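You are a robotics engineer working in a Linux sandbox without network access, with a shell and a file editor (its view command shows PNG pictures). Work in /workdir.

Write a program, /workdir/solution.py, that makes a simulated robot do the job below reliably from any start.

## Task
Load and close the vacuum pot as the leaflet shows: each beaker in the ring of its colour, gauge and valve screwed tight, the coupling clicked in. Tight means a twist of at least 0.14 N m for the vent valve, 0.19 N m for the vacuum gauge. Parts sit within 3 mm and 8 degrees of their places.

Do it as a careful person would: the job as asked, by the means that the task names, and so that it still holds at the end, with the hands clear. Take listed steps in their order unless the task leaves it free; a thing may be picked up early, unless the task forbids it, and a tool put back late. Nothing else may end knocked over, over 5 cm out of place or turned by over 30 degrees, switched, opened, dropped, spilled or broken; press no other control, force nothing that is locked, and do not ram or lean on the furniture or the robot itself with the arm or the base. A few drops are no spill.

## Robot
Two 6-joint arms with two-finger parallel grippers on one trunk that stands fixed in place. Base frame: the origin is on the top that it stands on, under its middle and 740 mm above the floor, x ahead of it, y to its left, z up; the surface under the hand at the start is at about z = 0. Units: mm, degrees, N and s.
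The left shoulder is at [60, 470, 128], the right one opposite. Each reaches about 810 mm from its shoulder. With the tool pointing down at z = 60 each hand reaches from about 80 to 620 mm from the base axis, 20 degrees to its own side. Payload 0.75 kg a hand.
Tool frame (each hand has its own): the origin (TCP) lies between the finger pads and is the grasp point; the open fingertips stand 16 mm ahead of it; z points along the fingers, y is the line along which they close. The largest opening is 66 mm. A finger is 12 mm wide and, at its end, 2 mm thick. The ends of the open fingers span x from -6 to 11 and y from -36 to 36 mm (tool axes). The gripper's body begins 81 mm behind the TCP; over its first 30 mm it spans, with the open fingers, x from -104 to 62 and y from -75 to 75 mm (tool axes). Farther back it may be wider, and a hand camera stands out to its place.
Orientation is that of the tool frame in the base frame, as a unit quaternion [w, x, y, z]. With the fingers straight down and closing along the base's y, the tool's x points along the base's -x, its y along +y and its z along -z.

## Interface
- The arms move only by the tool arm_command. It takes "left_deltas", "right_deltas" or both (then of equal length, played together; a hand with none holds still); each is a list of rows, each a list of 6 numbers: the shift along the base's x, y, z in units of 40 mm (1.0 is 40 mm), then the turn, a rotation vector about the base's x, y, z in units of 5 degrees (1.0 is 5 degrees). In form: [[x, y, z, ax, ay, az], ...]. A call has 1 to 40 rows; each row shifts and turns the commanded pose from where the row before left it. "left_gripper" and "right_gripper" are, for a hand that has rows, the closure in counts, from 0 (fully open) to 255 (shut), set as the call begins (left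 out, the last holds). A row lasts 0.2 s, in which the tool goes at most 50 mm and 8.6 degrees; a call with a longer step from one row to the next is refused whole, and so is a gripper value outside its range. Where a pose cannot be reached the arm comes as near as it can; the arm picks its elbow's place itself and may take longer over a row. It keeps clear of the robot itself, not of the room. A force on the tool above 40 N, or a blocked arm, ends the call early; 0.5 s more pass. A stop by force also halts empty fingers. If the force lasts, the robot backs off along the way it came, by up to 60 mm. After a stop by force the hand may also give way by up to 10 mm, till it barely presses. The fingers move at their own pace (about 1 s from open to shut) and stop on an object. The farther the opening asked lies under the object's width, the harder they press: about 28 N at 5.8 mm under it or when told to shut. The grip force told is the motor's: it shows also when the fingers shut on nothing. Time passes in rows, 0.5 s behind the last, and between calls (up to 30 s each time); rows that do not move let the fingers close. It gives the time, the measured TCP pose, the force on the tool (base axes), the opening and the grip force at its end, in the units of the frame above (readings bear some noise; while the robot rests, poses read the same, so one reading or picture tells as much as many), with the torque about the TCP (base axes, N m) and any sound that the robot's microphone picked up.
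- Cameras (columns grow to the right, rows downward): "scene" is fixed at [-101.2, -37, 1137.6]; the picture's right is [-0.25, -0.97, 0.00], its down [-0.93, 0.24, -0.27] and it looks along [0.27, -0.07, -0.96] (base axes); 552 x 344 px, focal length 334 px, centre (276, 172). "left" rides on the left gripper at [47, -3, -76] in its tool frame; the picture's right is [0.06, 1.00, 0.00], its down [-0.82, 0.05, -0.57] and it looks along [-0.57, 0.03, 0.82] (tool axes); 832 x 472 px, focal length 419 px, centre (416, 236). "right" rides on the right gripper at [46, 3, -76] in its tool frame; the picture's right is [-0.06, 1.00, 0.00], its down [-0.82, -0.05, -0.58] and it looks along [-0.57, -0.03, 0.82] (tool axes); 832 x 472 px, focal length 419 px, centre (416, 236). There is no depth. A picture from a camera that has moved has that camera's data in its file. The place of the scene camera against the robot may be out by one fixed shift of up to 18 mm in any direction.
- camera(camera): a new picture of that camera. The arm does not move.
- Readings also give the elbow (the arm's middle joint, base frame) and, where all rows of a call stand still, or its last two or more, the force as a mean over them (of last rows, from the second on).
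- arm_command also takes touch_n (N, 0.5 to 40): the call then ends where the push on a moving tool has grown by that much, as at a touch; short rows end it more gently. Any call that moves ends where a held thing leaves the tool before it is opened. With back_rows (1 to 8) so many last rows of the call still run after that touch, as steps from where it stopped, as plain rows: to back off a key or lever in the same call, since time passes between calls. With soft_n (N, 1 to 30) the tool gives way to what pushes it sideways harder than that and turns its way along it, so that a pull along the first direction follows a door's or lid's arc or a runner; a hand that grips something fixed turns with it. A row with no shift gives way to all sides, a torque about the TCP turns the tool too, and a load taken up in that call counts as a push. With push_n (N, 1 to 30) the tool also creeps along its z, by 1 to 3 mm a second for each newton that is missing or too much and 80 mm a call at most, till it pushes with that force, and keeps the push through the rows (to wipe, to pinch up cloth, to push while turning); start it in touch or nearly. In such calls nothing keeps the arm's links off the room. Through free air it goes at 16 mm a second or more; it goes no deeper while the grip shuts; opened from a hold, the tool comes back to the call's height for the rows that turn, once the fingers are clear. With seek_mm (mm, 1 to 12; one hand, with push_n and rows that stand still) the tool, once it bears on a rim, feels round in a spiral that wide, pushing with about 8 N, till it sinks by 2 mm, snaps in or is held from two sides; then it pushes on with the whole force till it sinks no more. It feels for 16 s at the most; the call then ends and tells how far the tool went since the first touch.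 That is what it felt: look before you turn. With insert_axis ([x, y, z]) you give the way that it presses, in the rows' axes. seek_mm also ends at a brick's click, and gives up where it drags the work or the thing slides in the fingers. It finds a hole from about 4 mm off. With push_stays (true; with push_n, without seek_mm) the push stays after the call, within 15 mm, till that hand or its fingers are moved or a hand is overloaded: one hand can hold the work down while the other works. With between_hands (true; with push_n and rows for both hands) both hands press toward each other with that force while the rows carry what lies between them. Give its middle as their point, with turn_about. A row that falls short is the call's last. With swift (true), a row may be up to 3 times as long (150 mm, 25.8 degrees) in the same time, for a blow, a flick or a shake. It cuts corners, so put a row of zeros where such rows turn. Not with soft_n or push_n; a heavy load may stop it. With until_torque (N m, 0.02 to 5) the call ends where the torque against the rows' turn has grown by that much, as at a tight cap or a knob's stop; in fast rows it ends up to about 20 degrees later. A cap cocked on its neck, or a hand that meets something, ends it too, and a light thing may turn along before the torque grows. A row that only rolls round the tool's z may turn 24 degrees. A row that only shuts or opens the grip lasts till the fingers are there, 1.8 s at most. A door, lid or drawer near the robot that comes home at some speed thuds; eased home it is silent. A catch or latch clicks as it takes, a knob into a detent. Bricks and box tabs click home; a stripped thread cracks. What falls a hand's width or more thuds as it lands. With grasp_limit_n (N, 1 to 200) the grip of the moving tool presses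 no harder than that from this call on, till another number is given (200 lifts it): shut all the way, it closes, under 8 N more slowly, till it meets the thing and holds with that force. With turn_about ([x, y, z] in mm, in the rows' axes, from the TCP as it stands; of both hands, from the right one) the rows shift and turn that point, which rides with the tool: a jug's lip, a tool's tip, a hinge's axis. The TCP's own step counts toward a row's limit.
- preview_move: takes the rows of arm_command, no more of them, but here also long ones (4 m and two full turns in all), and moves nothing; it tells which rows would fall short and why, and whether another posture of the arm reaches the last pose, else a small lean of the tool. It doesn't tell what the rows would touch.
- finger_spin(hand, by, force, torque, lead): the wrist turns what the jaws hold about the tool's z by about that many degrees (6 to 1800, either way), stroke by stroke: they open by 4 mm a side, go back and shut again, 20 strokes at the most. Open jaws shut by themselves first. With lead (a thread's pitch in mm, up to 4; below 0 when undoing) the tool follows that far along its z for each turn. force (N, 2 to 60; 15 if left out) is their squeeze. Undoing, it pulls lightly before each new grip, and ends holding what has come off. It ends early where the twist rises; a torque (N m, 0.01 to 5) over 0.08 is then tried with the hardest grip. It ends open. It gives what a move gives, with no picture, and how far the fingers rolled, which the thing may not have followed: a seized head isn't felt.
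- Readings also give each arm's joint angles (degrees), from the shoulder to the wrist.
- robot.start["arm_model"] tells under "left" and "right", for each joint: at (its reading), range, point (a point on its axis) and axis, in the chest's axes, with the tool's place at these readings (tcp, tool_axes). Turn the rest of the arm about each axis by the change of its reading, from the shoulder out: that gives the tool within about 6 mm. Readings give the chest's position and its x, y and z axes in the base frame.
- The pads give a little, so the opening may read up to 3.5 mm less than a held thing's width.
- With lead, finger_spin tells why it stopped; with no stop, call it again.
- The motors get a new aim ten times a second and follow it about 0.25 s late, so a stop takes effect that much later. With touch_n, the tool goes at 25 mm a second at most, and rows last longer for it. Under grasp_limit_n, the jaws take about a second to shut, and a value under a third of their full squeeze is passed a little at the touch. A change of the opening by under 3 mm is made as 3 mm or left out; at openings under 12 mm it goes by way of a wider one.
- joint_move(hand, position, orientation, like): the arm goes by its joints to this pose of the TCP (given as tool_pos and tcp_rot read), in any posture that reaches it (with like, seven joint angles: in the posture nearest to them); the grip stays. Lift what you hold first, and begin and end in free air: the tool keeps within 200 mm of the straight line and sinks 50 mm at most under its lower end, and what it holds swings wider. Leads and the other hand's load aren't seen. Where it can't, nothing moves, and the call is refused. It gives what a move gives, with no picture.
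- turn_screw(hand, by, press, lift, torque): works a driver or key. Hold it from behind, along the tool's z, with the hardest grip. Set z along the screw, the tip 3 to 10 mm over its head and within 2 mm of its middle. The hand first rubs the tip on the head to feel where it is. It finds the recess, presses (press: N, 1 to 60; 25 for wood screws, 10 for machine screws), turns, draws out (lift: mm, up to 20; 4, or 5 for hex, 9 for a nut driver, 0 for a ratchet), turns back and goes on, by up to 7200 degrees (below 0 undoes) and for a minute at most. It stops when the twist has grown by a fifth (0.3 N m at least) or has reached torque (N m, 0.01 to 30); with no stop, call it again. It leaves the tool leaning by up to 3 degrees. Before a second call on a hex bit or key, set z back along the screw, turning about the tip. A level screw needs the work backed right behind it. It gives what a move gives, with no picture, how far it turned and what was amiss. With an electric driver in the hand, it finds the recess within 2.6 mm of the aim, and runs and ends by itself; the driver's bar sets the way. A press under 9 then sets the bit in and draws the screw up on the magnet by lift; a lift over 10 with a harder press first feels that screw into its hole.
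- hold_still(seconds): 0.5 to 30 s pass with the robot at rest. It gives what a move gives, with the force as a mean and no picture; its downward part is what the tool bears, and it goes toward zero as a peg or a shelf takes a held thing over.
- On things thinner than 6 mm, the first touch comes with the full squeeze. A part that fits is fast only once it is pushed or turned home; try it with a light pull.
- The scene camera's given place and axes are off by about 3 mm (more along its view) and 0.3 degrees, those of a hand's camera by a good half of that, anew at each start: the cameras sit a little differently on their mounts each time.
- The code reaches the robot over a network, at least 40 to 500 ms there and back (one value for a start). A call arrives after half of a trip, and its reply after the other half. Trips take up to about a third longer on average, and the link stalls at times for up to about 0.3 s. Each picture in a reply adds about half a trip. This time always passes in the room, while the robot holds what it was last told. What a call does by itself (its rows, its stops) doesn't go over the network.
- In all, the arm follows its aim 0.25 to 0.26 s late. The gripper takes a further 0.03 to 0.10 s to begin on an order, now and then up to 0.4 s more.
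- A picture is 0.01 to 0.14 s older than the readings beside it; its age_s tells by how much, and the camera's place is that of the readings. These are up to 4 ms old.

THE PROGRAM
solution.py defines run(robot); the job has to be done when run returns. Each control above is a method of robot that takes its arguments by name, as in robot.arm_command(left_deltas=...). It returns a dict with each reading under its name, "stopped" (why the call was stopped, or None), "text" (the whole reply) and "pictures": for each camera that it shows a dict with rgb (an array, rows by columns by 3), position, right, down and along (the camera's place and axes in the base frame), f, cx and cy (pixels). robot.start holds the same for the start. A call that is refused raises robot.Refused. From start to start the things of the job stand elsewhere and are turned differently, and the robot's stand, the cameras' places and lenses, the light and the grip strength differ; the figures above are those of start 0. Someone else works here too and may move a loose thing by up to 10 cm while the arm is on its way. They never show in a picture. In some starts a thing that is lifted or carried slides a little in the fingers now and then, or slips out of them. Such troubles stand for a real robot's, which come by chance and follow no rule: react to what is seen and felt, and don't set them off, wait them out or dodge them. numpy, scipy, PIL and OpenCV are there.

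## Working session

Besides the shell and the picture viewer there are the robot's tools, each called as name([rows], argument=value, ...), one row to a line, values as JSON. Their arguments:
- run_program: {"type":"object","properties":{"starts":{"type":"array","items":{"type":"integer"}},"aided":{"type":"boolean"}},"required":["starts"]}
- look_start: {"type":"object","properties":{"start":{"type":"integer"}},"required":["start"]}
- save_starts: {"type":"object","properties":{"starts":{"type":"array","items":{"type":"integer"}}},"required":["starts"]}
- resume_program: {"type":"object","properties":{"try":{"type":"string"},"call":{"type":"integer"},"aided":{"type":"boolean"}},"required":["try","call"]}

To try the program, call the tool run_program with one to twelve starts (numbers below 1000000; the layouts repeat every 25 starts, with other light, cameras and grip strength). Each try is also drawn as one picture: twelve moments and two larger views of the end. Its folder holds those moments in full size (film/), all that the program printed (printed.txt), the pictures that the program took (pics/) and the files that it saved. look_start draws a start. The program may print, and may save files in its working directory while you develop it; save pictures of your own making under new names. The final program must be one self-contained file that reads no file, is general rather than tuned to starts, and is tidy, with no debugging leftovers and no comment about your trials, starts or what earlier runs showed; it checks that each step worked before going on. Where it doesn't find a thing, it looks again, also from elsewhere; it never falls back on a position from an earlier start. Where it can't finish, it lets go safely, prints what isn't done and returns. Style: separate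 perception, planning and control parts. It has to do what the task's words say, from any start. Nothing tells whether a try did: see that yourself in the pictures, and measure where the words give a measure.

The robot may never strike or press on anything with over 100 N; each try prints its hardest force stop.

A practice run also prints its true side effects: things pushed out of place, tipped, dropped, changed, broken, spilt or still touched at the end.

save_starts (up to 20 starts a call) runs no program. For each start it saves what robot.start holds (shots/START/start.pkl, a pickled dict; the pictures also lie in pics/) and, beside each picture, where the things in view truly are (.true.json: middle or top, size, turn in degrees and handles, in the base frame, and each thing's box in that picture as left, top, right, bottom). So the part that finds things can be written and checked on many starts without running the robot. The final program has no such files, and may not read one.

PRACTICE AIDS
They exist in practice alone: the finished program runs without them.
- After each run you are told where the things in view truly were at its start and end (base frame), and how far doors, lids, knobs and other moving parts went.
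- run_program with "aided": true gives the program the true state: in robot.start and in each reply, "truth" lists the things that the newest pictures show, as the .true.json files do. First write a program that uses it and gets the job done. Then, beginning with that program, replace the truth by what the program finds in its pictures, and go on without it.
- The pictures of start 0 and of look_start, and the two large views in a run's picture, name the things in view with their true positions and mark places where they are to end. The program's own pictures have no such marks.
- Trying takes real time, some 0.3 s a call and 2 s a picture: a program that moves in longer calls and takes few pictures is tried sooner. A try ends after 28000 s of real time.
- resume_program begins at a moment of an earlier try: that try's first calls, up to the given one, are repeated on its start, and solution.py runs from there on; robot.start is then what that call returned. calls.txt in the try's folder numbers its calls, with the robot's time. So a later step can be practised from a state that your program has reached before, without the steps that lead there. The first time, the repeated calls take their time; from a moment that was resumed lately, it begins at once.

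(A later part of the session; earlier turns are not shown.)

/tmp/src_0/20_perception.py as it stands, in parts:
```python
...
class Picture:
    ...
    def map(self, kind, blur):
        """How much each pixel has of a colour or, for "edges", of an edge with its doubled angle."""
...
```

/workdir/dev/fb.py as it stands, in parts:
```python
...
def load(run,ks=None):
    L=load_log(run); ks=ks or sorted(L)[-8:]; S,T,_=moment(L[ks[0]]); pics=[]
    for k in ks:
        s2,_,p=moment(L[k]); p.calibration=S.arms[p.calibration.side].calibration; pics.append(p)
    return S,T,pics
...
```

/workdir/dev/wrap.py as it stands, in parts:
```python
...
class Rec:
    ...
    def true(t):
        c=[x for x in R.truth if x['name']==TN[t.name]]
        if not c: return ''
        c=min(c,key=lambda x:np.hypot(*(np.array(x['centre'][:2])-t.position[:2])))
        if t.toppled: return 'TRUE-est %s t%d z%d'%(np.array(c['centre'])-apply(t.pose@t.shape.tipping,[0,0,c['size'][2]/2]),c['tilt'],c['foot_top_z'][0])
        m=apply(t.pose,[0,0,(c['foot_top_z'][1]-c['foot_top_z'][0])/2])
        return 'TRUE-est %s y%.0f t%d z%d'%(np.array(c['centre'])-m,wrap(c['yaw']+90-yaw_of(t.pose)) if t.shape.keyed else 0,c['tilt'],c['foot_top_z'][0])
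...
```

```bash
cd /workdir; cat src/30_control.py; cat dev/x_fall.py dev/sv.py dev/off.py dev/build.py
```

```text
# --------------------------------------------------------------------------------------
# Control
# --------------------------------------------------------------------------------------

FULL_OPENING = 66.0
FIRM = 200.0
SHOULDER = np.eye(6)[1]
ROW_UNITS = np.array([40, 40, 40, 5, 5, 5])
ROW_GRAIN = np.array([0.1, 0.1, 0.1, 0.01, 0.01, 0.01])


def read_joints(reply, side):
    """The six joint angles, refined by the more finely told TCP pose."""
    told = np.delete(np.array(reply[side + "_joint angles"], float), 2)
    w, x, y, z = reply[side + "_tcp_rot"]
    tool = pose(reply[side + "_tool_pos"], Rotation.from_quat([x, y, z, w]).as_matrix())
    nominal = forward(side, told)[0]
    weights = 1 / np.array([0.1, 0.1, 0.1, 0.06, 0.06, 0.06])
    slopes = weights[:, None] * jacobian(side, told, nominal[:3, 3])
    misfit = weights * pose_error(nominal, tool)
    return told + np.linalg.solve(slopes.T @ slopes + np.eye(6) / 0.04 ** 2, slopes.T @ misfit)


class Arm:
    """One arm, steered in true coordinates.

    Each joint sags under gravity and sticks within a dead band round its aim. The arm's
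    aim is therefore set ahead of the wanted angles by the expected lag.
    """

    GIVE = np.array([0.0, 0.185, 0.1, 1.2, 1.2, 0.0])
    LOADED = np.array([0.0, 1.0, 1.0, 0.0, 0.0, 0.0])
    JUMP = np.array([0.08, 0.15, 0.12, 0.12, 0.13, 0.12])

    def __init__(self, robot, side):
        self.robot = robot
        self.side = side
        self.calibration = Calibration(side)
        self.load, self.picked_at = 0.0, None
        self.clicked = False
        self.bias = np.zeros(6)
        self.margin = 1.0
        self._read(robot.start)
        self.calibration.read_mount(self.joints, camera_pose(robot.start["pictures"][side]))
        self.take_aim()

    @property
    def tool(self):
        return self.calibration.tool(self.joints)

    @property
    def rolled(self):
        """How far the wrist is rolled clockwise, as seen from above."""
        return self.joints[5] * MIRROR[self.side]

    def _order(self, control, **arguments):
        try:
            reply = control(**arguments)
        except self.robot.Refused as refusal:
            raise Setback(f"the {self.side} arm refused a move: {refusal}") from refusal
        self._read(reply)
        return reply

    def _read(self, reply):
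        self.joints = read_joints(reply, self.side)
        self.twist = float(reply[self.side + "_ft_torque"][2])
        self.opening = float(reply[self.side + "_gripper_width"])
        self.clicked |= "snap" in reply["text"]

    def take_aim(self):
        """Give the arm a known aim at the place where it stands, edging outwards if that is too near its own foot."""
        for _ in range(4):
            self.aim, self.drive = self.joints + self._lag(self.joints)[0], np.zeros(6)
            tool = forward(self.side, self.aim)[0]
            self.command = pose(tool[:3, 3].round(1), tool[:3, :3])
            x, y, z, w = Rotation.from_matrix(tool[:3, :3]).as_quat()
            with contextlib.suppress(Setback):
                self._order(self.robot.joint_move, hand=self.side, position=self.command[:3, 3].tolist(),
                            orientation=[w, x, y, z], like=np.insert(self.aim, 2, 0).tolist())
                return
            step = np.r_[3 * direction(azimuth(self.side, tool[:3, 3])), 0, 0, 0]
            self._order(self.robot.arm_command, **{self.side + "_deltas": [(step / ROW_UNITS).tolist()]})

    def _lag(self, joints, push=0.0):
        """Middle and half width of each joint's dead band, while the tool presses down with `push`."""
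        tool, points, axes = forward(self.side, joints)
        masses = ((1, 0.79, 0.25 * points[1] + 0.75 * points[2]), (2, 0.74, 0.37 * points[2] + 0.63 * points[3]),
                  (5, 0.8, apply(tool, [15, 0, -115])), (5, self.load - push / 9.81, tool[:3, 3]))
        torques = sum((np.arange(6) <= link) * (np.cross(centre - points, [0, 0, -9.81e-3 * mass]) * axes).sum(axis=1)
                      for link, mass, centre in masses)
        return self.bias - self.GIVE * torques, np.array([0.16, 0.55 + 0.055 * abs(torques[1]), 0.42, 0.18, 0.22, 0.18])

    def _rows(self, aims, row_turn):
        """Rows that lead the commanded pose through the joint aims, without their rounding adding up."""
        for aim in aims:
            goal = forward(self.side, aim)[0]
            step = pose_error(self.command, goal)
            count = int(max(np.linalg.norm(step[:3]) / 48, np.linalg.norm(step[3:]) / row_turn)) + 1
            for left in range(count, 0, -1):
                step = np.round(pose_error(self.command, goal) / left / ROW_GRAIN) * ROW_GRAIN
                self.command = pose(self.command[:3, 3] + step[:3], turn(step[3:]) @ self.command[:3, :3])
                yield (step / ROW_UNITS).tolist()

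    def _play(self, aims, opening=None, row_turn=8.3, **options):
        """Play the joint aims; whatever cuts them short leaves the arm's own aim unknown."""
        rows = list(self._rows(aims, row_turn))
        if opening is not None:
            options[self.side + "_gripper"] = int(round(255 * (1 - np.clip(opening / FULL_OPENING, 0, 1))))
        try:
            for first in range(0, len(rows), 40):
                options[self.side + "_deltas"] = rows[first:first + 40]
                reply = self._order(self.robot.arm_command, **options)
                if reply["stopped"]:
                    raise Setback(f"the {self.side} arm was {reply['stopped']}")
                if "out of reach" in reply["text"]:
                    self.margin = min(self.margin + 1.5, 6.0)
                    raise Setback(f"the {self.side} arm fell short")
        except Setback:
            self.take_aim()
            raise
        self.aim = np.array(aims[-1])

    def _follow(self, path, free=True):
        """Lead the joints along a path, allowing for sag and dead bands.

        The dead bands of shoulder and elbow are wide and roughly known, so their short steps start from
        the lag that they have. A move in `free` air tells where the dead bands truly lie.
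        """
        start, start_lag, start_drive = self.joints, self.aim - self.joints, self.drive
        start_middle = self._lag(start)[0]
        reached, drive, travel, aims = start.copy(), start_drive * self.LOADED, np.zeros(6), []
        for joints in path:
            moving = np.abs(joints - reached) > 0.03
            drive[moving] = np.sign(joints - reached)[moving]
            travel[moving] += np.abs(joints - reached)[moving]
            reached[moving] = joints[moving]
            middle, half = self._lag(joints)
            near = start_lag + middle - start_middle + 0.7 * half * (drive - start_drive)
            share = self.LOADED * np.exp(-(travel / 0.6) ** 2)
            aims.append(reached + share * near + (1 - share) * (middle + drive * half))
        self._play(aims + aims[-1:])
        moved = self.joints - start
        if np.abs(self.joints - reached).max() > 6:
            raise Setback(f"the {self.side} arm did not get where it was sent")
        self.drive = drive * np.where((np.abs(moved) < 0.04) & (travel > 0.04), 0.7, 1.0)
        if free:
            expected = middle + half * np.where(travel > 0.6, drive, np.sign(moved))
            self.bias += 0.12 * (np.abs(moved) > 0.12) * np.clip(self.aim - self.joints - expected, -0.6, 0.6)

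    def snap(self):
        """A picture from the arm at rest, whose camera pose is also the best reading of the joints."""
        if self.drive.any():
            self.relax()
        shot = self.robot.camera(camera=self.side)["pictures"][self.side]
        self.calibration.read_mount(self.joints, camera_pose(shot))
        self.joints = self.calibration.joints_behind(camera_pose(shot))
        return Picture(shot, self.calibration, self.opening)

    def reaches(self, goal):
        return within_range(self.calibration.joints(goal))

    def is_free(self, goal):
        """Whether the arm, opened as it is, can get to a pose and a margin beyond without meeting the robot itself."""
        if not self.reaches(goal):
            return False
        joints = self.calibration.joints(shifted(goal, -self.margin * direction(azimuth(self.side, goal[:3, 3]))))
        middle, half = self._lag(joints)
        aim = joints + middle + half * np.sign(joints - self.joints)
        step = pose_error(self.command, forward(self.side, aim)[0])
        reply = self.robot.preview_move(**{self.side + "_deltas": [(step / ROW_UNITS).tolist()]})
        return "fall short" not in reply["text"]

    def move(self, goal, speed=35.0, free=True):
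        """Go to a pose in a straight line, easing in and out; `speed` is in mm a row."""
        if not self.reaches(goal):
            raise Setback(f"the {self.side} arm cannot reach {np.round(goal[:3, 3])}")
        start, swing = self.tool[:3, 3], self.calibration.joints(goal) - self.joints
        rows = int(1.5 * max(np.linalg.norm(goal[:3, 3] - start), np.abs(swing).max() * 4.5) / speed) + 1
        phase = np.arange(1, rows + 1) / rows
        path = [self.calibration.joints(pose(start + (goal[:3, 3] - start) * part,
                                             self.calibration.tool(self.joints + swing * part)[:3, :3]))
                for part in phase ** 2 * (3 - 2 * phase)]
        self._follow(path, free)

    def nudge(self, goal, slack, point=(0, 0, 0), free=True):
        """A small move made with as few joints as will do, since each joint that moves adds its own jump.

        `slack` is what may be off: sideways and in height (mm), in tilt and in heading (degrees).
        """
        weights = 1 / np.array(slack, float)[[0, 0, 1, 2, 2, 3]]
        error = weights * pose_error(self.tool, goal, point)
        place = apply(forward(self.side, self.joints)[0], point)
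        slopes = weights[:, None] * jacobian(self.side, self.joints, place)
        scatter = (self.JUMP * np.linalg.norm(slopes, axis=0)) ** 2
        options = []
        for used in itertools.product(*[(0.0, 1.0)] * 5, [float(abs(error[5]) > 0.5)]):
            step = np.linalg.lstsq(slopes * used, error, rcond=None)[0]
            if np.abs(step).max() > 0.03:
                options.append((np.sum((error - slopes @ step) ** 2) + scatter @ used, step))
        if options:
            self._follow([self.joints + min(options, key=lambda option: option[0])[1]], free)

    def lifted(self, tool, height):
        """The pose raised to a height, and drawn in towards the shoulder as far as the arm's reach demands."""
        via = at_height(tool, max(height, tool[2, 3]))
        inward = -2 * direction(azimuth(self.side, via[:3, 3]))
        return next(filter(self.reaches, (shifted(via, inward * steps) for steps in range(25))), via)

    def raised(self, tool, height):
        return self.lifted(tool, tool[2, 3] + height)

    def is_near(self, goal):
        turned = wrap(heading_of(goal) - heading_of(self.tool))
        return np.linalg.norm((goal - self.tool)[:2, 3]) < 15 and abs(turned) < 20

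    def travel(self, goal, height, speed=35.0):
        """Rise to `height`, cross over and come down to a pose."""
        if not self.is_near(goal):
            for end in (self.tool, goal):
                if end[2, 3] < height - 5:
                    self.move(self.lifted(end, height), speed)
        self.move(goal, speed)

    def is_at(self, goal, slack, point=(0, 0, 0)):
        error = pose_error(self.tool, goal, point)
        sizes = np.hypot(*error[:2]), abs(error[2]), np.hypot(*error[3:5]), abs(error[5])
        return bool(np.all(np.less(sizes, slack)))

    def settle(self, goal, slack, point=(0, 0, 0), tries=10):
        for _ in range(tries):
            if self.is_at(goal, slack, point):
                return
            self.nudge(goal, slack, point)

    def relax(self, rows=1, **options):
        """Put the aim in the middle of the dead bands, where the arm neither pushes nor creeps."""
        self._play([self.joints + self._lag(self.joints)[0]] * rows, **options)
        self.drive = np.zeros(6)

    def grip(self, opening, limit=FIRM):
        self.relax(1 if opening else 3, opening=opening, grasp_limit_n=limit)

    def above(self, goal, height):
        """The pose from which sinking by `height` leads to the goal."""
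        joints = self.calibration.joints(goal)
        return self.calibration.tool(joints + SHOULDER * height / jacobian(self.side, joints, goal[:3, 3])[2, 1])

    def sink(self, depth):
        """Feel downwards by the shoulder alone, until the tool is `depth` lower or bears on something."""
        middle, half = self._lag(self.joints)
        aim, top = self.joints + middle + 0.8 * half * SHOULDER, self.tool[2, 3]
        step = -1.3 / jacobian(self.side, self.joints, self.tool[:3, 3])[2, 1]
        while top - self.tool[2, 3] < depth and (aim - self.joints - middle)[1] < 1.85 * half[1]:
            aim = aim + step * SHOULDER
            self._play([aim])
        self.drive = SHOULDER.copy()

    def back_off(self, height):
        """Rise by the shoulder alone, which keeps the tool from scraping sideways."""
        self.relax()
        goal = self.tool[2, 3] + height
        for _ in range(3):
            if self.tool[2, 3] < goal - 1.5:
                self._follow([self.calibration.joints(self.above(self.tool, goal - self.tool[2, 3]))], free=False)

    def press(self, force):
        """Press straight down from where the tool stands."""
        way = np.linalg.solve(jacobian(self.side, self.joints, self.tool[:3, 3]), [0, 0, -1, 0, 0, 0])
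        middle, half = self._lag(self.joints, force)
        self.drive = np.clip(way / 0.03, -1, 1) * [0, 1, 1, 0, 0, 0]
        self._play([self.joints + middle + self.drive * half] * 2)

    def roll(self, angle, sink=0.0):
        """Roll the wrist clockwise, as seen from above, while the aim sinks by `sink`."""
        rows = int(abs(angle) / 22) + 1
        lowered = solve_joints(self.side, shifted(forward(self.side, self.aim)[0], [0, 0, -sink]))
        change = np.r_[(lowered - self.aim)[:5], angle * MIRROR[self.side]]
        self.drive[5] = np.sign(change[5])
        self._play([self.aim + change * (row + 1) / rows for row in range(rows)], row_turn=23.5)

def experiment(job,R,cases):
    arm=job.arms['right']; job.rest(job.arms['left'])
    for idx,(x,y,z,h,p),full in cases:
        part=job.parts[idx]; part.arm=arm
        for _ in range(3):
            try: job.pick(part); break
            except Setback: job.recover(part)
        home=arm.picked_at
        with contextlib.suppress(Setback): arm.travel(tool_pose([x,y,z],h,p),z,25)
        job.let_go(part,STANDING); part.thing.known=False; arm.grip(66); arm.back_off(20)
        if full: job.fit(part); continue
        for _ in range(4):
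            try:
                if not part.thing.known: job.find_again(part.thing)
                if not part.thing.toppled: break
                job.stand_up(part)
            except Setback: job.recover(part)
        if not part.thing.toppled and part.thing.known:
            job.pick(part); job.put_back(part) if len(cases)==1 else (setattr(arm,'picked_at',tool_pose([250,-380+40*(idx-7),arm.picked_at[2,3]],heading_of(arm.picked_at),-15*(idx==9))),job.put_back(part)); arm.back_off(30)
    R.say('DONE')
def _run(self): experiment(self,self.arms['right'].robot,CASES)
Job.run=_run
CASES=[(7,(150,-250,130,80,15),1)]
exec(open('/workdir/dev/off.py').read())
import resource
TN2={'pot':'vacuum pot','carrier':'beaker carrier','lid':'acrylic lid','sealing ring':'sealing ring','red beaker':'red resin beaker','white beaker':'white resin beaker','grey beaker':'grey resin beaker'}
class A2(FakeArm):
    def __init__(s,robot,side): s.calibration=Calibration(side); s.side=side; s.joints=np.zeros(6)
Arm=A2
def replay(run):
    f=open(glob.glob('/workdir/runs/%s*/log.pk'%run)[0],'rb'); recs=[pickle.load(f) for i in range(16)]
    J=Job(None); J.rest=lambda a:None; truth={}
    def tour(arm,poses):
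        out=[]
        for n,side,sh,tr,st in recs:
            if side==arm.side:
                arm.calibration.mount=st['cal'][side][0]; sh=dict(sh); sh['rgb']=cv2.imdecode(sh['rgb'],1); out.append(Picture(sh,arm.calibration,st['cal'][side][5]))
                for nm in set(x['name'] for x in tr):
                    c=[x for x in tr if x['name']==nm]
                    if len(c)>=len(truth.get(nm,[])): truth[nm]=c
        return out
    SU=[];of=Scene.fuse
    def fz(s,t,si,r=1.0):
        x=of(s,t,si,r); SU.extend([x]*(r==1)); return x
    J.scene.fuse=fz.__get__(J.scene); J.tour=tour; t0=time.process_time()
    global survey_poses
    survey_poses=lambda a,t:None
    try: J.survey()
    except Setback as e: print(e)
    E=[]
    for t in J.scene.things:
        c=truth.get(TN2.get(t.name,t.name))
        if c: E.append(min((np.array(x['centre'][:2])-t.position[:2] for x in c),key=np.linalg.norm))
    Y=[wrap(yaw_of(t.pose)-90-truth[TN2[t.name]][0]['yaw']) for t in J.scene.things if t.shape.keyed]
    print(run,'su %.1f %.1f rej %d/%d'%(*np.percentile(SU,[50,85]),np.sum(np.array(SU)>30),len(SU)),J.arms['right'].calibration.errors[9:11],np.round(Y,1),'cpu %.0f'%(time.process_time()-t0),'rss',resource.getrusage(0).ru_maxrss//1024,np.round(np.linalg.norm(E-np.median(E,0),axis=1),1) if E else '')
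    return J
if __name__=='__main__':
    for r in sys.argv[1:]: replay(r)
import pickle,glob,sys,time,os
src=''.join(open(f).read() for f in sorted(glob.glob('/workdir/src/*.py')))
open('/tmp/sol.py','w').write(src); sys.path.insert(0,'/tmp')
exec(compile(src,'/tmp/sol.py','exec'))
np.set_printoptions(suppress=True,linewidth=220,precision=2)
def mkcal(s,m):
    c=Calibration(s); c.mount=m; return c
def load_survey(d):
    log=pickle.load(open(d+'/log.pkl','rb')); st=log[0][2]
    cal={s:mkcal(s,inverse(forward(s,read_joints(st,s))[0])@camera_pose(st['pictures'][s])) for s in SIDES}
    pics=[];last=st
    for n,k,r in log:
        if 'left_tool_pos' in r: last=r
        if n=='camera' and k['camera']!='scene':
            s=k['camera']; p=Picture(r['pictures'][s],cal[s],last[s+'_gripper_width']); p.truth=r.get('truth'); p.last=last; pics.append(p)
    return cal,pics,log
def overlay(p,items,sc=1):
    im=cv2.resize(p.rgb.astype(np.uint8),None,fx=sc,fy=sc,interpolation=cv2.INTER_CUBIC)
    for u,col in items:
        for a,b in (u+.5)*sc-.5:
            if abs(a)<9000 and abs(b)<9000: cv2.circle(im,(int(a*16),int(b*16)),10,col,-1,cv2.LINE_AA,4)
    return im
def mosaic(ims,cols,sc=1,f='/workdir/pics/v.png',rot=True):
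    ims=[cv2.resize(np.ascontiguousarray(i[::-1,::-1]) if rot else i,None,fx=sc,fy=sc,interpolation=cv2.INTER_AREA) for i in ims]
    while len(ims)%cols: ims.append(np.zeros_like(ims[0]))
    cv2.imwrite(f,np.vstack([np.hstack(ims[i:i+cols]) for i in range(0,len(ims),cols)])[:,:,::-1])
DIRS=['/workdir/runs/030_start0']+sorted(glob.glob('/workdir/runs/031_*'))
TN={'pot':'vacuum pot','carrier':'beaker carrier','lid':'acrylic lid','ring':'sealing ring','red1':'red resin beaker','red2':'red resin beaker','pl1':'white resin beaker|grey resin beaker','pl2':'white resin beaker|grey resin beaker','gauge':'vacuum gauge','valve':'vent valve','coupling':'hose coupling'}
def make_things(): return {n:Thing(n,s,z) for n,s,z in (('pot',POT,0),('carrier',CARRIER,8),('lid',LID,8),('ring',RING,8),('red1',RED_BEAKER,8),('red2',RED_BEAKER,8),('gauge',GAUGE,15),('valve',VALVE,15),('coupling',COUPLING,11),('pl1',PLAIN_BEAKER,8),('pl2',PLAIN_BEAKER,8))}
def truth_of(log):
    T={}
    for n,k,r in log:
        if n=='camera':
            for nm in set(t['name'] for t in r['truth']):
                ts=[t for t in r['truth'] if t['name']==nm]
                if len(ts)>=len(T.get(nm,[])): T[nm]=ts
    return T
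def compare(T,tr):
    A=[];B=[];Y=[];N=[]
    for n,t in T.items():
        if not t.known: continue
        c=min((x for nm in TN[n].split('|') for x in tr[nm]),key=lambda x:np.hypot(*(np.array(x['centre'][:2])-t.position[:2]))); A.append(t.position[:2]);B.append(c['centre'][:2]);N.append(n);Y.append(wrap(yaw_of(t.pose)-c['yaw']-90) if t.shape.keyed else np.nan)
    A=np.array(A)@[1,1j];B=np.array(B)@[1,1j]; w=np.ones(len(A))
    for i in range(5):
        a,b=np.average(A,weights=w),np.average(B,weights=w); r=np.sum(w*(B-b)*np.conj(A-a)); r/=abs(r); e=(A-a)*r+b-B; w=1/(1+abs(e)**2)
    return {n:(x,y+np.degrees(np.angle(r))) for n,x,y in zip(N,e,Y)}
def load_est(d):
    cal,pics,log=load_survey(d); T=make_things(); S=Scene(cal.values(),T.values()); e,pl,C=pickle.load(open(d+'/est.pkl','rb')); S.covariance=C
    for s in SIDES: cal[s].errors[:]=e[s]
    for n,t in T.items(): t.place=pl[n]; t.known=True
    return cal,pics,log,T,S
def crop(S,t,p,size=300,margin=1.25,draw=True,seen=None):
    seen=t.seen_from(p) if seen is None else seen; pts,tg,num=t.shape.outline(inverse(seen)[:3,3]); h=S.hidden(t,seen,pts,p); u=p.project(apply(seen,pts[~h] if (~h).any() else pts))
    ua=p.project(apply(seen,np.vstack([pts,[0,0,0]]))); c=(ua.min(0)+ua.max(0))/2; r=max((ua.max(0)-ua.min(0)).max()/2*margin,20); k=size/2/r
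    M=np.array([[k,0,size/2-k*c[0]],[0,k,size/2-k*c[1]]]); im=cv2.warpAffine(p.rgb,M,(size,size),flags=cv2.INTER_CUBIC); im=np.clip(im*230.0/max(np.percentile(im,99),60),0,255).astype(np.uint8)
    if draw:
        for a,b in u*k+M[:,2]: cv2.circle(im,(int(a*16),int(b*16)),12,(0,255,0),-1,cv2.LINE_AA,4)
    return im
def load12(run):
    st=pickle.load(open('/workdir/shots/12/start.pkl','rb')); log=pickle.load(open(glob.glob('/workdir/runs/%03d_*'%run)[0]+'/log.pkl','rb'))
    cal={s:mkcal(s,inverse(forward(s,read_joints(st,s))[0])@camera_pose(st['pictures'][s])) for s in SIDES}
    pics=[];last=log[0][2]
    for i,(n,k,r) in enumerate(log):
        if 'left_tool_pos' in r: last=r
        if n=='camera' and k['camera']!='scene' and 'left_tool_pos' in last:
            s=k['camera']; p=Picture(r['pictures'][s],cal[s],last[s+'_gripper_width']); p.truth=r.get('truth'); p.last=last; p.i=i; pics.append(p)
    return cal,pics,log
CAL12={'right':[.25,.23,-.47,-1.02,-1.04,-.78,-5.08,1.74,-.79,-.06,-.21,1.08,1.61,-.75,.07,-.15,-.03],'left':[-.55,-.1,-.06,1.94,1.97,1.33,6.34,2.51,.84,.03,.13,1.02,.62,-.48,-.13,-.02,-.02]}
def scene12(run):
    cal,pics,log=load12(run); T=make_things(); S=Scene(cal.values(),T.values())
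    for s in SIDES: cal[s].errors[:]=CAL12[s]; S.forget(cal[s],np.diag((Calibration.SPREAD*0.1)**2))
    return cal,pics,log,T,S
def resid(si,names=None):
    num,res,q,scale,u,n=si.detail; out=[]
    for k in np.unique(num):
        m=(num==k)&(q>0); out.append('%d:%d/%d %+.2f~%.2f'%(k,m.sum(),(num==k).sum(),np.median(res[m]/scale[m]) if m.any() else 0,np.std(res[m]/scale[m]) if m.any() else 0))
    return ' '.join(out)
NAMES=['pot','carrier','red beaker','white beaker','grey beaker','red beaker 2','ring','lid','gauge','valve','coupling']
class FakeArm:
    def __init__(s,c,j): s.calibration=c; s.joints=j; s.side=c.side
    @property
    def tool(s): return s.calibration.tool(s.joints)
def load_log(run):
    f=open(glob.glob('/workdir/runs/%s*/log.pk'%run)[0],'rb'); L={}
    while 1:
        try: r=pickle.load(f); L[r[0]]=r
        except EOFError: return L
def moment(rec):
    n,side,sh,truth,st=rec; arms={}
    for s in SIDES:
        c=mkcal(s,st['cal'][s][0]); c.errors=st['cal'][s][1].copy(); arms[s]=FakeArm(c,st['cal'][s][4])
    T={n:Thing(n,sp,z) for n,sp,z in zip(NAMES,(POT,CARRIER,RED_BEAKER,PLAIN_BEAKER,PLAIN_BEAKER,RED_BEAKER,RING,LID,GAUGE,VALVE,COUPLING),(0,8,8,8,8,8,8,8,15,15,11))}
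    S=Scene([a.calibration for a in arms.values()],T.values()); S.covariance=st['cov'].astype(float); S.truth=truth; S.arms=arms
    for t,(p,h,k) in zip(T.values(),st['things']): t.place,t.holder,t.base,t.known=p,arms.get(h),S.things[h] if isinstance(h,int) else None,k
    for t,i in zip(T.values(),st.get('postures',[])): t.shape=t.postures[i]
    sh=dict(sh); sh['rgb']=cv2.imdecode(sh['rgb'],1)
    return S,T,Picture(sh,arms[side].calibration,st['cal'][side][5])
def draw(S,ts,p):
    it=[]
    for t in ts:
        se=t.seen_from(p); pts,_,_=t.shape.outline(inverse(se)[:3,3]); P=apply(se,pts); ok=~S.hidden(t,se,pts,p)&(P[:,2]>10); sh=p.shows(P)
        it+=[(p.project(P[ok&sh]),(0,255,0)),(p.project(P[ok&~sh]),(0,90,255))]
    return overlay(p,it)
import sys,glob,pickle,zlib,base64
src=''.join(open(f).read() for f in sorted(glob.glob('/workdir/src/*.py')))
if sys.argv[1]=='dev':
    res=None; stop=0
    if len(sys.argv)>2:
        st=pickle.load(open(glob.glob('/workdir/runs/%s*/state_%s.pkl'%(sys.argv[2],sys.argv[3]))[0],'rb')); st['n']=int(sys.argv[3]); res=base64.b64encode(zlib.compress(pickle.dumps(st))).decode()
        stop=int(sys.argv[4]) if len(sys.argv)>4 else 0
    src+=open('/workdir/dev/wrap.py').read()+'RESUME=%r\nSTOP=%d\nLIMIT=%s\n'%(res,stop,__import__('os').environ.get('LIMIT',1800))
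if __import__('os').environ.get('EXP'): src+=open('/workdir/dev/'+__import__('os').environ['EXP']).read()
compile(src,'s','exec'); open('/workdir/solution.py','w').write(src)
```

```bash
cd /workdir; ls shots/214 shots/214/pics; python - <<'E'
import json,glob
for s in (214,223):
    for f in sorted(glob.glob(f'/workdir/shots/{s}/pics/*scene*.true.json')):
        d=json.load(open(f)); 
        d=d if isinstance(d,list) else d.get('things',d)
        for t in d: print(s,{k:v for k,v in t.items() if k not in('box','handles')})
E
python - <<'E'
import cv2,numpy as np
a=[cv2.resize(cv2.imread(f'/workdir/shots/{s}/pics/000_scene.png'),None,fx=2,fy=2,interpolation=cv2.INTER_CUBIC) for s in (214,223)]
cv2.imwrite('/workdir/pics/v.png',np.vstack(a))
E
```

```text
shots/214:
pics
start.pkl

shots/214/pics:
000_left.json
000_left.png
000_left.true.json
000_right.json
000_right.png
000_right.true.json
000_scene.json
000_scene.png
000_scene.true.json
214 {'name': 'vacuum pot', 'centre': [180.0, -20.0, 37.0], 'size': [186.0, 186.0, 74.0], 'yaw': -90.0, 'tilt': 0, 'foot_top_z': [0.0, 74.0]}
214 {'name': 'beaker carrier', 'centre': [65.0, 185.0, 37.0], 'size': [151.0, 151.0, 58.0], 'yaw': -89.0, 'tilt': 0, 'foot_top_z': [8.0, 66.0]}
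214 {'name': 'red resin beaker', 'centre': [236.0, -311.0, 34.0], 'size': [36.0, 38.0, 52.0], 'yaw': -90.0, 'tilt': 0, 'foot_top_z': [8.0, 60.0]}
214 {'name': 'red resin beaker', 'centre': [236.0, -239.0, 34.0], 'size': [36.0, 38.0, 52.0], 'yaw': -90.0, 'tilt': 0, 'foot_top_z': [8.0, 60.0]}
214 {'name': 'grey resin beaker', 'centre': [164.0, -239.0, 34.0], 'size': [36.0, 38.0, 52.0], 'yaw': -90.0, 'tilt': 0, 'foot_top_z': [8.0, 60.0]}
214 {'name': 'white resin beaker', 'centre': [164.0, -311.0, 34.0], 'size': [36.0, 38.0, 52.0], 'yaw': -90.0, 'tilt': 0, 'foot_top_z': [8.0, 60.0]}
214 {'name': 'sealing ring', 'centre': [200.0, -275.0, 14.0], 'size': [184.0, 184.0, 12.0], 'yaw': -90.0, 'tilt': 0, 'foot_top_z': [8.0, 20.0]}
214 {'name': 'acrylic lid', 'centre': [201.0, 306.0, 30.0], 'size': [186.0, 186.0, 44.0], 'yaw': -89.0, 'tilt': 0, 'foot_top_z': [8.0, 52.0]}
214 {'name': 'vacuum gauge', 'centre': [35.0, -265.0, 36.0], 'size': [46.0, 46.0, 42.0], 'yaw': -90.0, 'tilt': 0, 'foot_top_z': [15.0, 57.0]}
214 {'name': 'vent valve', 'centre': [35.0, -190.0, 36.0], 'size': [26.0, 26.0, 42.0], 'yaw': -90.0, 'tilt': 0, 'foot_top_z': [15.0, 57.0]}
214 {'name': 'beaker board', 'centre': [150.0, -275.0, 13.0], 'size': [260.0, 320.0, 25.0], 'yaw': -90.0, 'tilt': 0, 'foot_top_z': [0.0, 25.0]}
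214 {'name': 'vacuum pot leaflet', 'centre': [442.0, -44.0, 133.0], 'size': [420.0, 193.0, 265.0], 'yaw': -95.0, 'tilt': 0, 'foot_top_z': [0.0, 265.0]}
214 {'name': 'vacuum lid board', 'centre': [142.0, 255.0, 4.0], 'size': [300.0, 320.0, 8.0], 'yaw': -89.0, 'tilt': 0, 'foot_top_z': [0.0, 8.0]}
223 {'name': 'vacuum pot', 'centre': [201.0, -20.0, 37.0], 'size': [186.0, 186.0, 74.0], 'yaw': -84.0, 'tilt': 0, 'foot_top_z': [0.0, 74.0]}
223 {'name': 'beaker carrier', 'centre': [72.0, 187.0, 37.0], 'size': [151.0, 151.0, 58.0], 'yaw': -90.0, 'tilt': 0, 'foot_top_z': [8.0, 66.0]}
223 {'name': 'red resin beaker', 'centre': [236.0, -311.0, 34.0], 'size': [36.0, 38.0, 52.0], 'yaw': -90.0, 'tilt': 0, 'foot_top_z': [8.0, 60.0]}
223 {'name': 'red resin beaker', 'centre': [236.0, -239.0, 34.0], 'size': [36.0, 38.0, 52.0], 'yaw': -90.0, 'tilt': 0, 'foot_top_z': [8.0, 60.0]}
223 {'name': 'grey resin beaker', 'centre': [164.0, -239.0, 34.0], 'size': [36.0, 38.0, 52.0], 'yaw': -90.0, 'tilt': 0, 'foot_top_z': [8.0, 60.0]}
223 {'name': 'white resin beaker', 'centre': [164.0, -311.0, 34.0], 'size': [36.0, 38.0, 52.0], 'yaw': -90.0, 'tilt': 0, 'foot_top_z': [8.0, 60.0]}
223 {'name': 'sealing ring', 'centre': [200.0, -275.0, 14.0], 'size': [184.0, 184.0, 12.0], 'yaw': -90.0, 'tilt': 0, 'foot_top_z': [8.0, 20.0]}
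223 {'name': 'acrylic lid', 'centre': [210.0, 305.0, 30.0], 'size': [186.0, 186.0, 44.0], 'yaw': -90.0, 'tilt': 0, 'foot_top_z': [8.0, 52.0]}
223 {'name': 'vacuum gauge', 'centre': [35.0, -265.0, 36.0], 'size': [46.0, 46.0, 42.0], 'yaw': -90.0, 'tilt': 0, 'foot_top_z': [15.0, 57.0]}
223 {'name': 'vent valve', 'centre': [35.0, -190.0, 36.0], 'size': [26.0, 26.0, 42.0], 'yaw': -90.0, 'tilt': 0, 'foot_top_z': [15.0, 57.0]}
223 {'name': 'beaker board', 'centre': [150.0, -275.0, 13.0], 'size': [260.0, 320.0, 25.0], 'yaw': -90.0, 'tilt': 0, 'foot_top_z': [0.0, 25.0]}
223 {'name': 'vacuum lid board', 'centre': [150.0, 255.0, 4.0], 'size': [300.0, 320.0, 8.0], 'yaw': -90.0, 'tilt': 0, 'foot_top_z': [0.0, 8.0]}
```

View /workdir/pics/v.png

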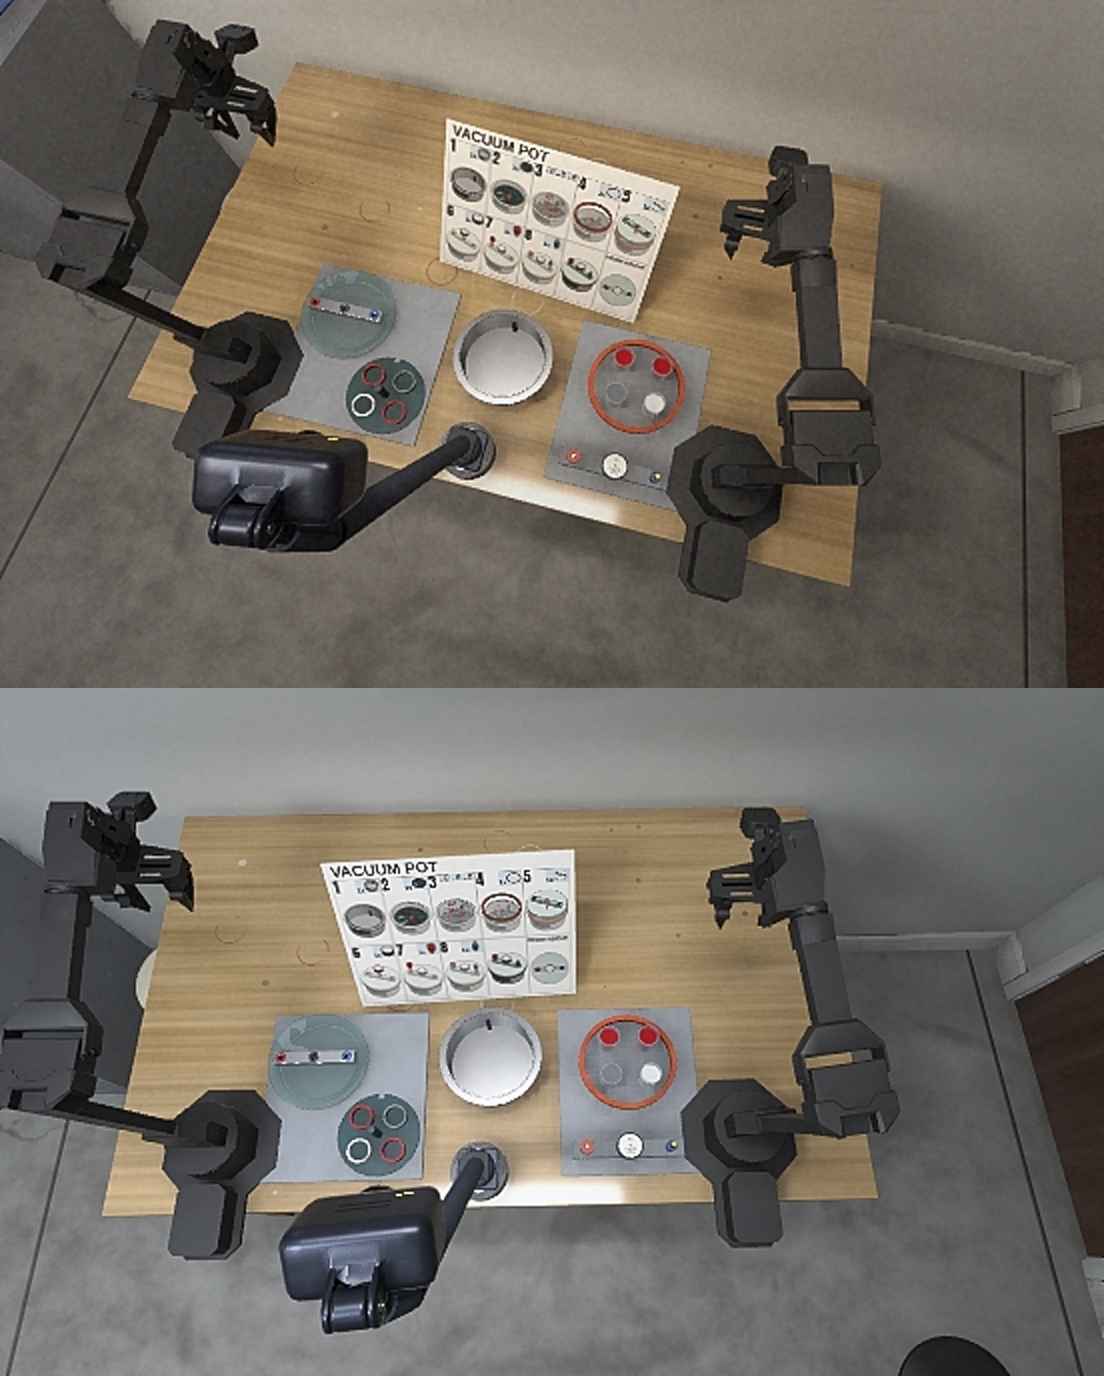

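```bash
cd /workdir; ls shots | tr '\n' ' '; python - <<'E'
import json,glob,os
seen=set()
for s in sorted(map(int,[x for x in os.listdir('/workdir/shots') if x.isdigit()])):
    if s%25 in seen: continue
    seen.add(s%25)
    d=json.load(open(f'/workdir/shots/{s}/pics/000_scene.true.json')); d=d if isinstance(d,list) else d.get('things',d)
    print(s,' '.join('%s(%d,%d%s)'%(t['name'].split()[0][:3] if 'resin' in t['name'] else t['name'].split()[-1][:4],t['centre'][0],t['centre'][1],',%d'%t['yaw'] if 'board' in t['name'] or 'leaflet' in t['name'] else '') for t in d if not any(k in t['name'] for k in ('carrier','lid','valve','coupling'))))
E
```

```text
0 1 10 11 12 13 14 15 16 17 18 19 2 20 21 214 22 223 23 24 3 4 5 6 7 8 9 0 pot(191,-17) red(236,-311) red(236,-239) gre(164,-239) whi(164,-311) ring(200,-275) gaug(35,-265) boar(150,-275,-90) leaf(445,-35,-93)
1 pot(185,-24) red(236,-311) red(236,-239) gre(164,-239) whi(164,-311) ring(200,-275) gaug(35,-265) boar(150,-275,-90) leaf(443,-22,-88)
2 pot(183,-24) red(233,-311) red(234,-239) gre(162,-239) whi(161,-311) ring(198,-275) gaug(33,-264) boar(148,-274,-90)
3 pot(219,-10) red(236,-311) red(236,-239) gre(164,-239) whi(164,-311) ring(200,-275) gaug(35,-265) boar(150,-275,-90)
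4 pot(180,-20) red(240,-299) red(239,-227) gre(167,-229) whi(168,-301) ring(203,-264) gaug(38,-256) boar(153,-265,-89) leaf(444,-50,-89)
5 pot(211,-21) red(248,-302) red(247,-230) gre(175,-231) whi(176,-303) ring(211,-267) gaug(46,-258) boar(161,-267,-90) leaf(437,-44,-90)
6 pot(184,-25) red(236,-311) red(236,-239) gre(164,-239) whi(164,-311) ring(200,-275) gaug(35,-265) boar(150,-275,-90) leaf(439,-14,-89)
7 pot(218,-19) red(236,-311) red(236,-239) gre(164,-239) whi(164,-311) ring(200,-275) gaug(35,-265) boar(150,-275,-90)
8 pot(208,-9) red(240,-299) red(239,-227) gre(167,-228) whi(168,-300) ring(203,-263) gaug(38,-256) boar(153,-264,-89) leaf(441,-20,-89)
9 pot(180,-20) red(245,-312) red(245,-240) gre(173,-240) whi(173,-312) ring(209,-276) gaug(44,-267) boar(159,-276,-90)
10 pot(208,-25) red(236,-311) red(236,-239) gre(164,-239) whi(164,-311) ring(200,-275) gaug(35,-265) boar(150,-275,-90)
11 pot(199,-25) red(247,-305) red(247,-233) gre(175,-233) whi(175,-305) ring(211,-269) gaug(46,-260) boar(161,-269,-90)
12 pot(180,-20) red(236,-311) red(236,-239) gre(164,-239) whi(164,-311) ring(200,-275) gaug(35,-265) boar(150,-275,-90)
13 pot(202,-32) red(236,-311) red(236,-239) gre(164,-239) whi(164,-311) ring(200,-275) gaug(35,-265) boar(150,-275,-90)
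14 pot(180,-20) red(236,-311) red(236,-239) gre(164,-239) whi(164,-311) ring(200,-275) gaug(35,-265) boar(150,-275,-90) leaf(442,-44,-95)
15 pot(180,-20) red(236,-311) red(236,-239) gre(164,-239) whi(164,-311) ring(200,-275) gaug(35,-265) boar(150,-275,-90)
16 pot(218,-9) red(236,-311) red(236,-239) gre(164,-239) whi(164,-311) ring(200,-275) gaug(35,-265) boar(150,-275,-90) leaf(444,-19,-94)
17 pot(201,-14) red(244,-299) red(242,-227) gre(170,-230) whi(172,-302) ring(207,-264) gaug(42,-260) boar(157,-266,-88)
18 pot(186,-18) red(236,-311) red(236,-239) gre(164,-239) whi(164,-311) ring(200,-275) gaug(35,-265) boar(150,-275,-90)
19 pot(190,-32) red(236,-311) red(236,-239) gre(164,-239) whi(164,-311) ring(200,-275) gaug(35,-265) boar(150,-275,-90) leaf(429,-40,-92)
20 pot(216,-26) red(236,-311) red(236,-239) gre(164,-239) whi(164,-311) ring(200,-275) gaug(35,-265) boar(150,-275,-90) leaf(440,-20,-90)
21 pot(183,-20) red(236,-311) red(236,-239) gre(164,-239) whi(164,-311) ring(200,-275) gaug(35,-265) boar(150,-275,-90)
22 pot(188,-18) red(236,-311) red(236,-239) gre(164,-239) whi(164,-311) ring(200,-275) gaug(35,-265) boar(150,-275,-90)
23 pot(201,-20) red(236,-311) red(236,-239) gre(164,-239) whi(164,-311) ring(200,-275) gaug(35,-265) boar(150,-275,-90)
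24 pot(221,-25) red(236,-311) red(236,-239) gre(164,-239) whi(164,-311) ring(200,-275) gaug(35,-265) boar(150,-275,-90) leaf(440,-20,-90)
```

```bash
cd /workdir; cat dev/wrap.py | head -120; cat dev/tr.sh dev/sum.sh; ls runs | tail -45 | tr '\n' ' '
```

```text
# ---- development wrapper ----
import pickle,time,base64,traceback,zlib
np.set_printoptions(suppress=True,linewidth=220,precision=1)
TN={'pot':'vacuum pot','carrier':'beaker carrier','lid':'acrylic lid','sealing ring':'sealing ring','red beaker':'red resin beaker','white beaker':'white resin beaker','grey beaker':'grey resin beaker','vacuum gauge':'vacuum gauge','vent valve':'vent valve','hose coupling':'hose coupling'}
class Rec:
    def __init__(s,robot):
        s.r=robot; s.start=robot.start; s.Refused=robot.Refused; s.clock=0; s.n=s.n0=0; s.truth=[]; s.f=open('trace.txt','w'); s.g=open('log.pk','wb'); s.t0=time.time()
    def say(s,*a): print('%d %.0f'%(s.n,s.clock),*a,file=s.f,flush=True)
    def __getattr__(s,n):
        def f(**k):
            if s.n-s.n0>LIMIT: raise SystemError('call limit')
            rep=getattr(s.r,n)(**k); s.n+=1; s.clock=rep.get('clock',s.clock)
            if n=='camera': s.truth=rep.get('truth') or []; s.shot=rep['pictures'][k['camera']]
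            x=[l for l in rep.get('text','').split('\n') if not l.startswith(('left','right','chest','clock')) and l]
            if n!='camera' and n!='preview_move' and (x or rep.get('stopped')): s.say('   reply',n,x,rep.get('stopped'))
            return rep
        return f
def state_of(job):
    return dict(picked={s:a.picked_at for s,a in job.arms.items()},cal={s:(a.calibration.mount,a.calibration.errors.copy(),a.bias.copy(),a.load,a.joints.copy(),a.opening,a.aim.copy(),a.calibration.mount_readings) for s,a in job.arms.items()},cov=job.scene.covariance.astype(np.float32),
      things=[(t.place,t.holder.side if t.holder else job.scene.things.index(t.base) if t.base else None,t.known) for t in job.scene.things],postures=[t.postures.index(t.shape) for t in job.scene.things],parts=[dict({k:getattr(p,k) for k in ('placed','fastened','engaged','turned','heading','picked_at','released_at') if hasattr(p,k)},arm=p.arm and p.arm.side) for p in job.parts])
def restore(job,st):
    for s,a in job.arms.items(): a.calibration.mount,a.calibration.errors,a.bias,a.load=st['cal'][s][:4]; a.calibration.mount_readings=(st['cal'][s]+(1,))[7]
    for s,a in job.arms.items(): a.picked_at=st.get('picked',{}).get(s)
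    job.scene.covariance=st['cov'].astype(float)
    for t,(p,h,k) in zip(job.scene.things,st['things']): t.place,t.holder,t.base,t.known=p,job.arms.get(h),job.scene.things[h] if isinstance(h,int) else None,k
    for t,i in zip(job.scene.things,st.get('postures',[])): t.shape=t.postures[i]
    for p,d in zip(job.parts,st['parts']):
        if isinstance(d,tuple): d=dict(placed=d[0],fastened=d[1],turned=d[2],engaged=d[0] or d[2]>0,arm=d[3][0],picked_at=d[3][1])
        p.__dict__.update(d,arm=job.arms.get(d['arm']))
def instrument(R):
    def true(t):
        c=[x for x in R.truth if x['name']==TN[t.name]]
        if not c: return ''
        c=min(c,key=lambda x:np.hypot(*(np.array(x['centre'][:2])-t.position[:2])))
        if t.toppled: return 'TRUE-est %s t%d z%d'%(np.array(c['centre'])-apply(t.pose@t.shape.tipping,[0,0,c['size'][2]/2]),c['tilt'],c['foot_top_z'][0])
        m=apply(t.pose,[0,0,(c['foot_top_z'][1]-c['foot_top_z'][0])/2])
        return 'TRUE-est %s y%.0f t%d z%d'%(np.array(c['centre'])-m,wrap(c['yaw']+90-yaw_of(t.pose)) if t.shape.keyed else 0,c['tilt'],c['foot_top_z'][0])
    def hook(cls,name,after=None,before=None):
        old=getattr(cls,name)
        def new(self,*a,**k):
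            if before: before(self,*a,**k)
            r=old(self,*a,**k)
            if after: after(self,r,*a,**k)
            return r
        setattr(cls,name,new)
    def observe(S,t,p):
        si=S.sight(t,p); su=S.fuse(t,si) if si else -1; tag=''
        if su>=S.GATE and t.holder is None and t.pixel_size(p)>.45: tag='(%.0f)'%su; su=S.fuse(t,si,3)
        R.say('  obs',t.name,'H' if t.holder else '',p.calibration.side[0],'#%d'%p.n,'sup %.2f n%d s%.0f'%(si.support,si.count,su)+tag if si else 'NONE',t.position,'tilt %.1f'%tilt_of(t.pose),true(t))
        return si is not None and su<S.GATE
    Scene.observe=observe
    hook(Arm,'_read',lambda A,r,rep:setattr(A,'force',np.array(rep[A.side+'_ft_force'],float)))
    def snapped(arm,p):
        job=R.job; p.n=R.n; sh=dict(R.shot); sh['rgb']=cv2.imencode('.png',np.asarray(sh['rgb'],np.uint8),[cv2.IMWRITE_PNG_COMPRESSION,1])[1]
        pickle.dump((R.n,arm.side,sh,R.truth,state_of(job)),R.g); R.g.flush()
    hook(Arm,'snap',snapped)
    def st(A): return '%s %s h%.0f f%s tw%.2f w%.1f'%(A.side[0],A.tool[:3,3],heading_of(A.tool),A.force.round(),A.twist,A.opening)
    hook(Arm,'move',lambda A,r,g,*a,**k:R.say(' move',st(A),'e',-pose_error(A.tool,g)[:3]))
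    hook(Arm,'settle',lambda A,r,g,s,point=(0,0,0),*a,**k:R.say(' settle',st(A),'e',-pose_error(A.tool,g,point)))
    for n in ('sink','roll','press','grip','back_off'): hook(Arm,n,lambda A,r,*a,n=n,**k:R.say(' '+n,np.round(a,1),st(A)))
    for n in ('pick','stand_up','set_down','enter','screw_in','click_in','inspect','recover','line_up','start_afresh','put_back'):
        hook(Job,n,before=lambda J,p,*a,n=n,**k:R.say(n.upper(),p.thing.name,'real %.0f'%(time.time()-R.t0),(a[1:],p.search.aim) if n=='line_up' else ''))
    hook(Job,'find_again',before=lambda J,t:R.say('FIND',t.name),after=lambda J,r,t:R.say('FOUND',t.name,t.position,getattr(t.shape,'tilt',0),'%.0f'%yaw_of(t.pose),true(t)))
    def save(J,p,tag='fit'): pickle.dump(state_of(J),open('state_%d.pkl'%R.n,'wb')); R.say('CHECKPOINT',R.n,tag,p.thing.name)
    hook(Job,'fit',before=save)
    for n in ('enter','screw_in','click_in'): hook(Job,n,before=lambda J,p,*a,n=n:save(J,p,n))
    hook(Job,'inspect',lambda J,r,p,a:R.say('PLACED',p.thing.name,p.deviation()[0],'%.1f %.1f'%p.deviation()[1:]))
    hook(Job,'goes_in',lambda J,r,p,a:R.say('ENTERED' if r else 'MISSED',p.thing.name,p.deviation()[0],'%.1f %.1f ins %.1f'%(*p.deviation()[1:],p.insertion()),'grip',apply(p.thing.place,[0,0,p.grip_height]),'%.1f'%tilt_of(p.thing.place)))
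    hook(Job,'tighten',lambda J,r,p:R.say('TIGHT',p.thing.name,'%.0f %.2f'%(p.turned,p.tightness()),' '.join('%d'%(100*x) for x in p.twists)))
    hook(Job,'verify',lambda J,r:R.say('VERIFIED',*['%.1f'%np.linalg.norm(p.deviation()[0]) for p in J.parts]))
    hook(Job,'survey',lambda J,r:[R.say('  found',t.name,t.position,'%.1f'%yaw_of(t.pose)) for t in J.scene.things])
    jf=open('joints.txt','w'); play=Arm._play
    def played(A,aims,*a,**k):
        import sys as _s
        q=A.joints.copy(); t=A.tool[:3,3]; mid=A._lag(q)[0]; play(A,aims,*a,**k); f=_s._getframe(1); nm=f.f_code.co_name
        if nm=='_follow': nm=f.f_back.f_code.co_name
        F=lambda v:' '.join('%5.2f'%x for x in v)
        print(R.n,A.side[0],nm[:6].ljust(6),'| ask',F(A.aim-q-mid),'| dq',F(A.joints-q),'| dx',F(A.tool[:3,3]-t),'| q',F(A.joints),'| b',F(A.bias[:5]),'| t %.2f'%R.clock,'| lag',F(A.aim-A.joints),'| load %.2f'%A.load,file=jf,flush=True)
    Arm._play=played
    old=Setback.__init__
    def init(e,m): old(e,m); R.say('SETBACK',m)
    Setback.__init__=init
real_run=run
def run(robot):
    global Job
    R=Rec(robot); instrument(R)
    try:
        if RESUME:
            st=pickle.loads(zlib.decompress(base64.b64decode(RESUME))); R.n=R.n0=st['n']
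            robot.start['pictures']={s:dict(position=[0,0,0],right=[1,0,0],down=[0,1,0],along=[0,0,1]) for s in SIDES}
            job=Job(R); restore(job,st); job.survey=lambda:None
            fit=job.fit; job.fit=lambda p:None if p.placed or (STOP and job.parts.index(p)>=STOP) else fit(p)
        else: job=Job(R)
        R.job=job; Job=lambda r:job; real_run(R)
    except Exception:
        R.say(traceback.format_exc()); print(traceback.format_exc()[-300:])
    R.say('END real %.0f cpu %.0f'%(time.time()-R.t0,time.process_time()))
#!/bin/bash
# tr.sh RUNGLOB : compact trace
cat /workdir/runs/$1*/trace.txt | sed 's/  */ /g; s/\[ /[/g; s/ \]/]/g; s/\. / /g; s/\.\]/]/g; s/-0\.\([0-9]\)/-.\1/g; s/ 0\.\([0-9]\)/ .\1/g; s/TRUE-est/T/; s/ beaker//'
#!/bin/bash
# sum.sh RUNGLOB : key events
for d in /workdir/runs/$1*; do echo "== $(basename $d)"; /workdir/dev/tr.sh $(basename $d) | grep -E "^[0-9]+ [0-9]+ (${2:-SETBACK|MISSED|FOUND|TIGHT|END})|Error|^  File" | cut -c1-${3:-150}; done
059_start135 059_start136 060_start132 061_start137 061_start138 061_start139 061_start140 061_start141 061_start142 061_start143 061_start144 062_start145 062_start146 062_start147 062_start148 063_start146 063_start148 063_start149 063_start150 064_start201 064_start202 064_start203 064_start204 064_start205 064_start206 065_start201 066_start207 066_start208 066_start209 066_start210 066_start211 066_start212 066_start213 067_start214 067_start215 067_start216 067_start217 067_start218 067_start219 068_start220 068_start221 068_start222 068_start223 068_start224 068_start225 
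```

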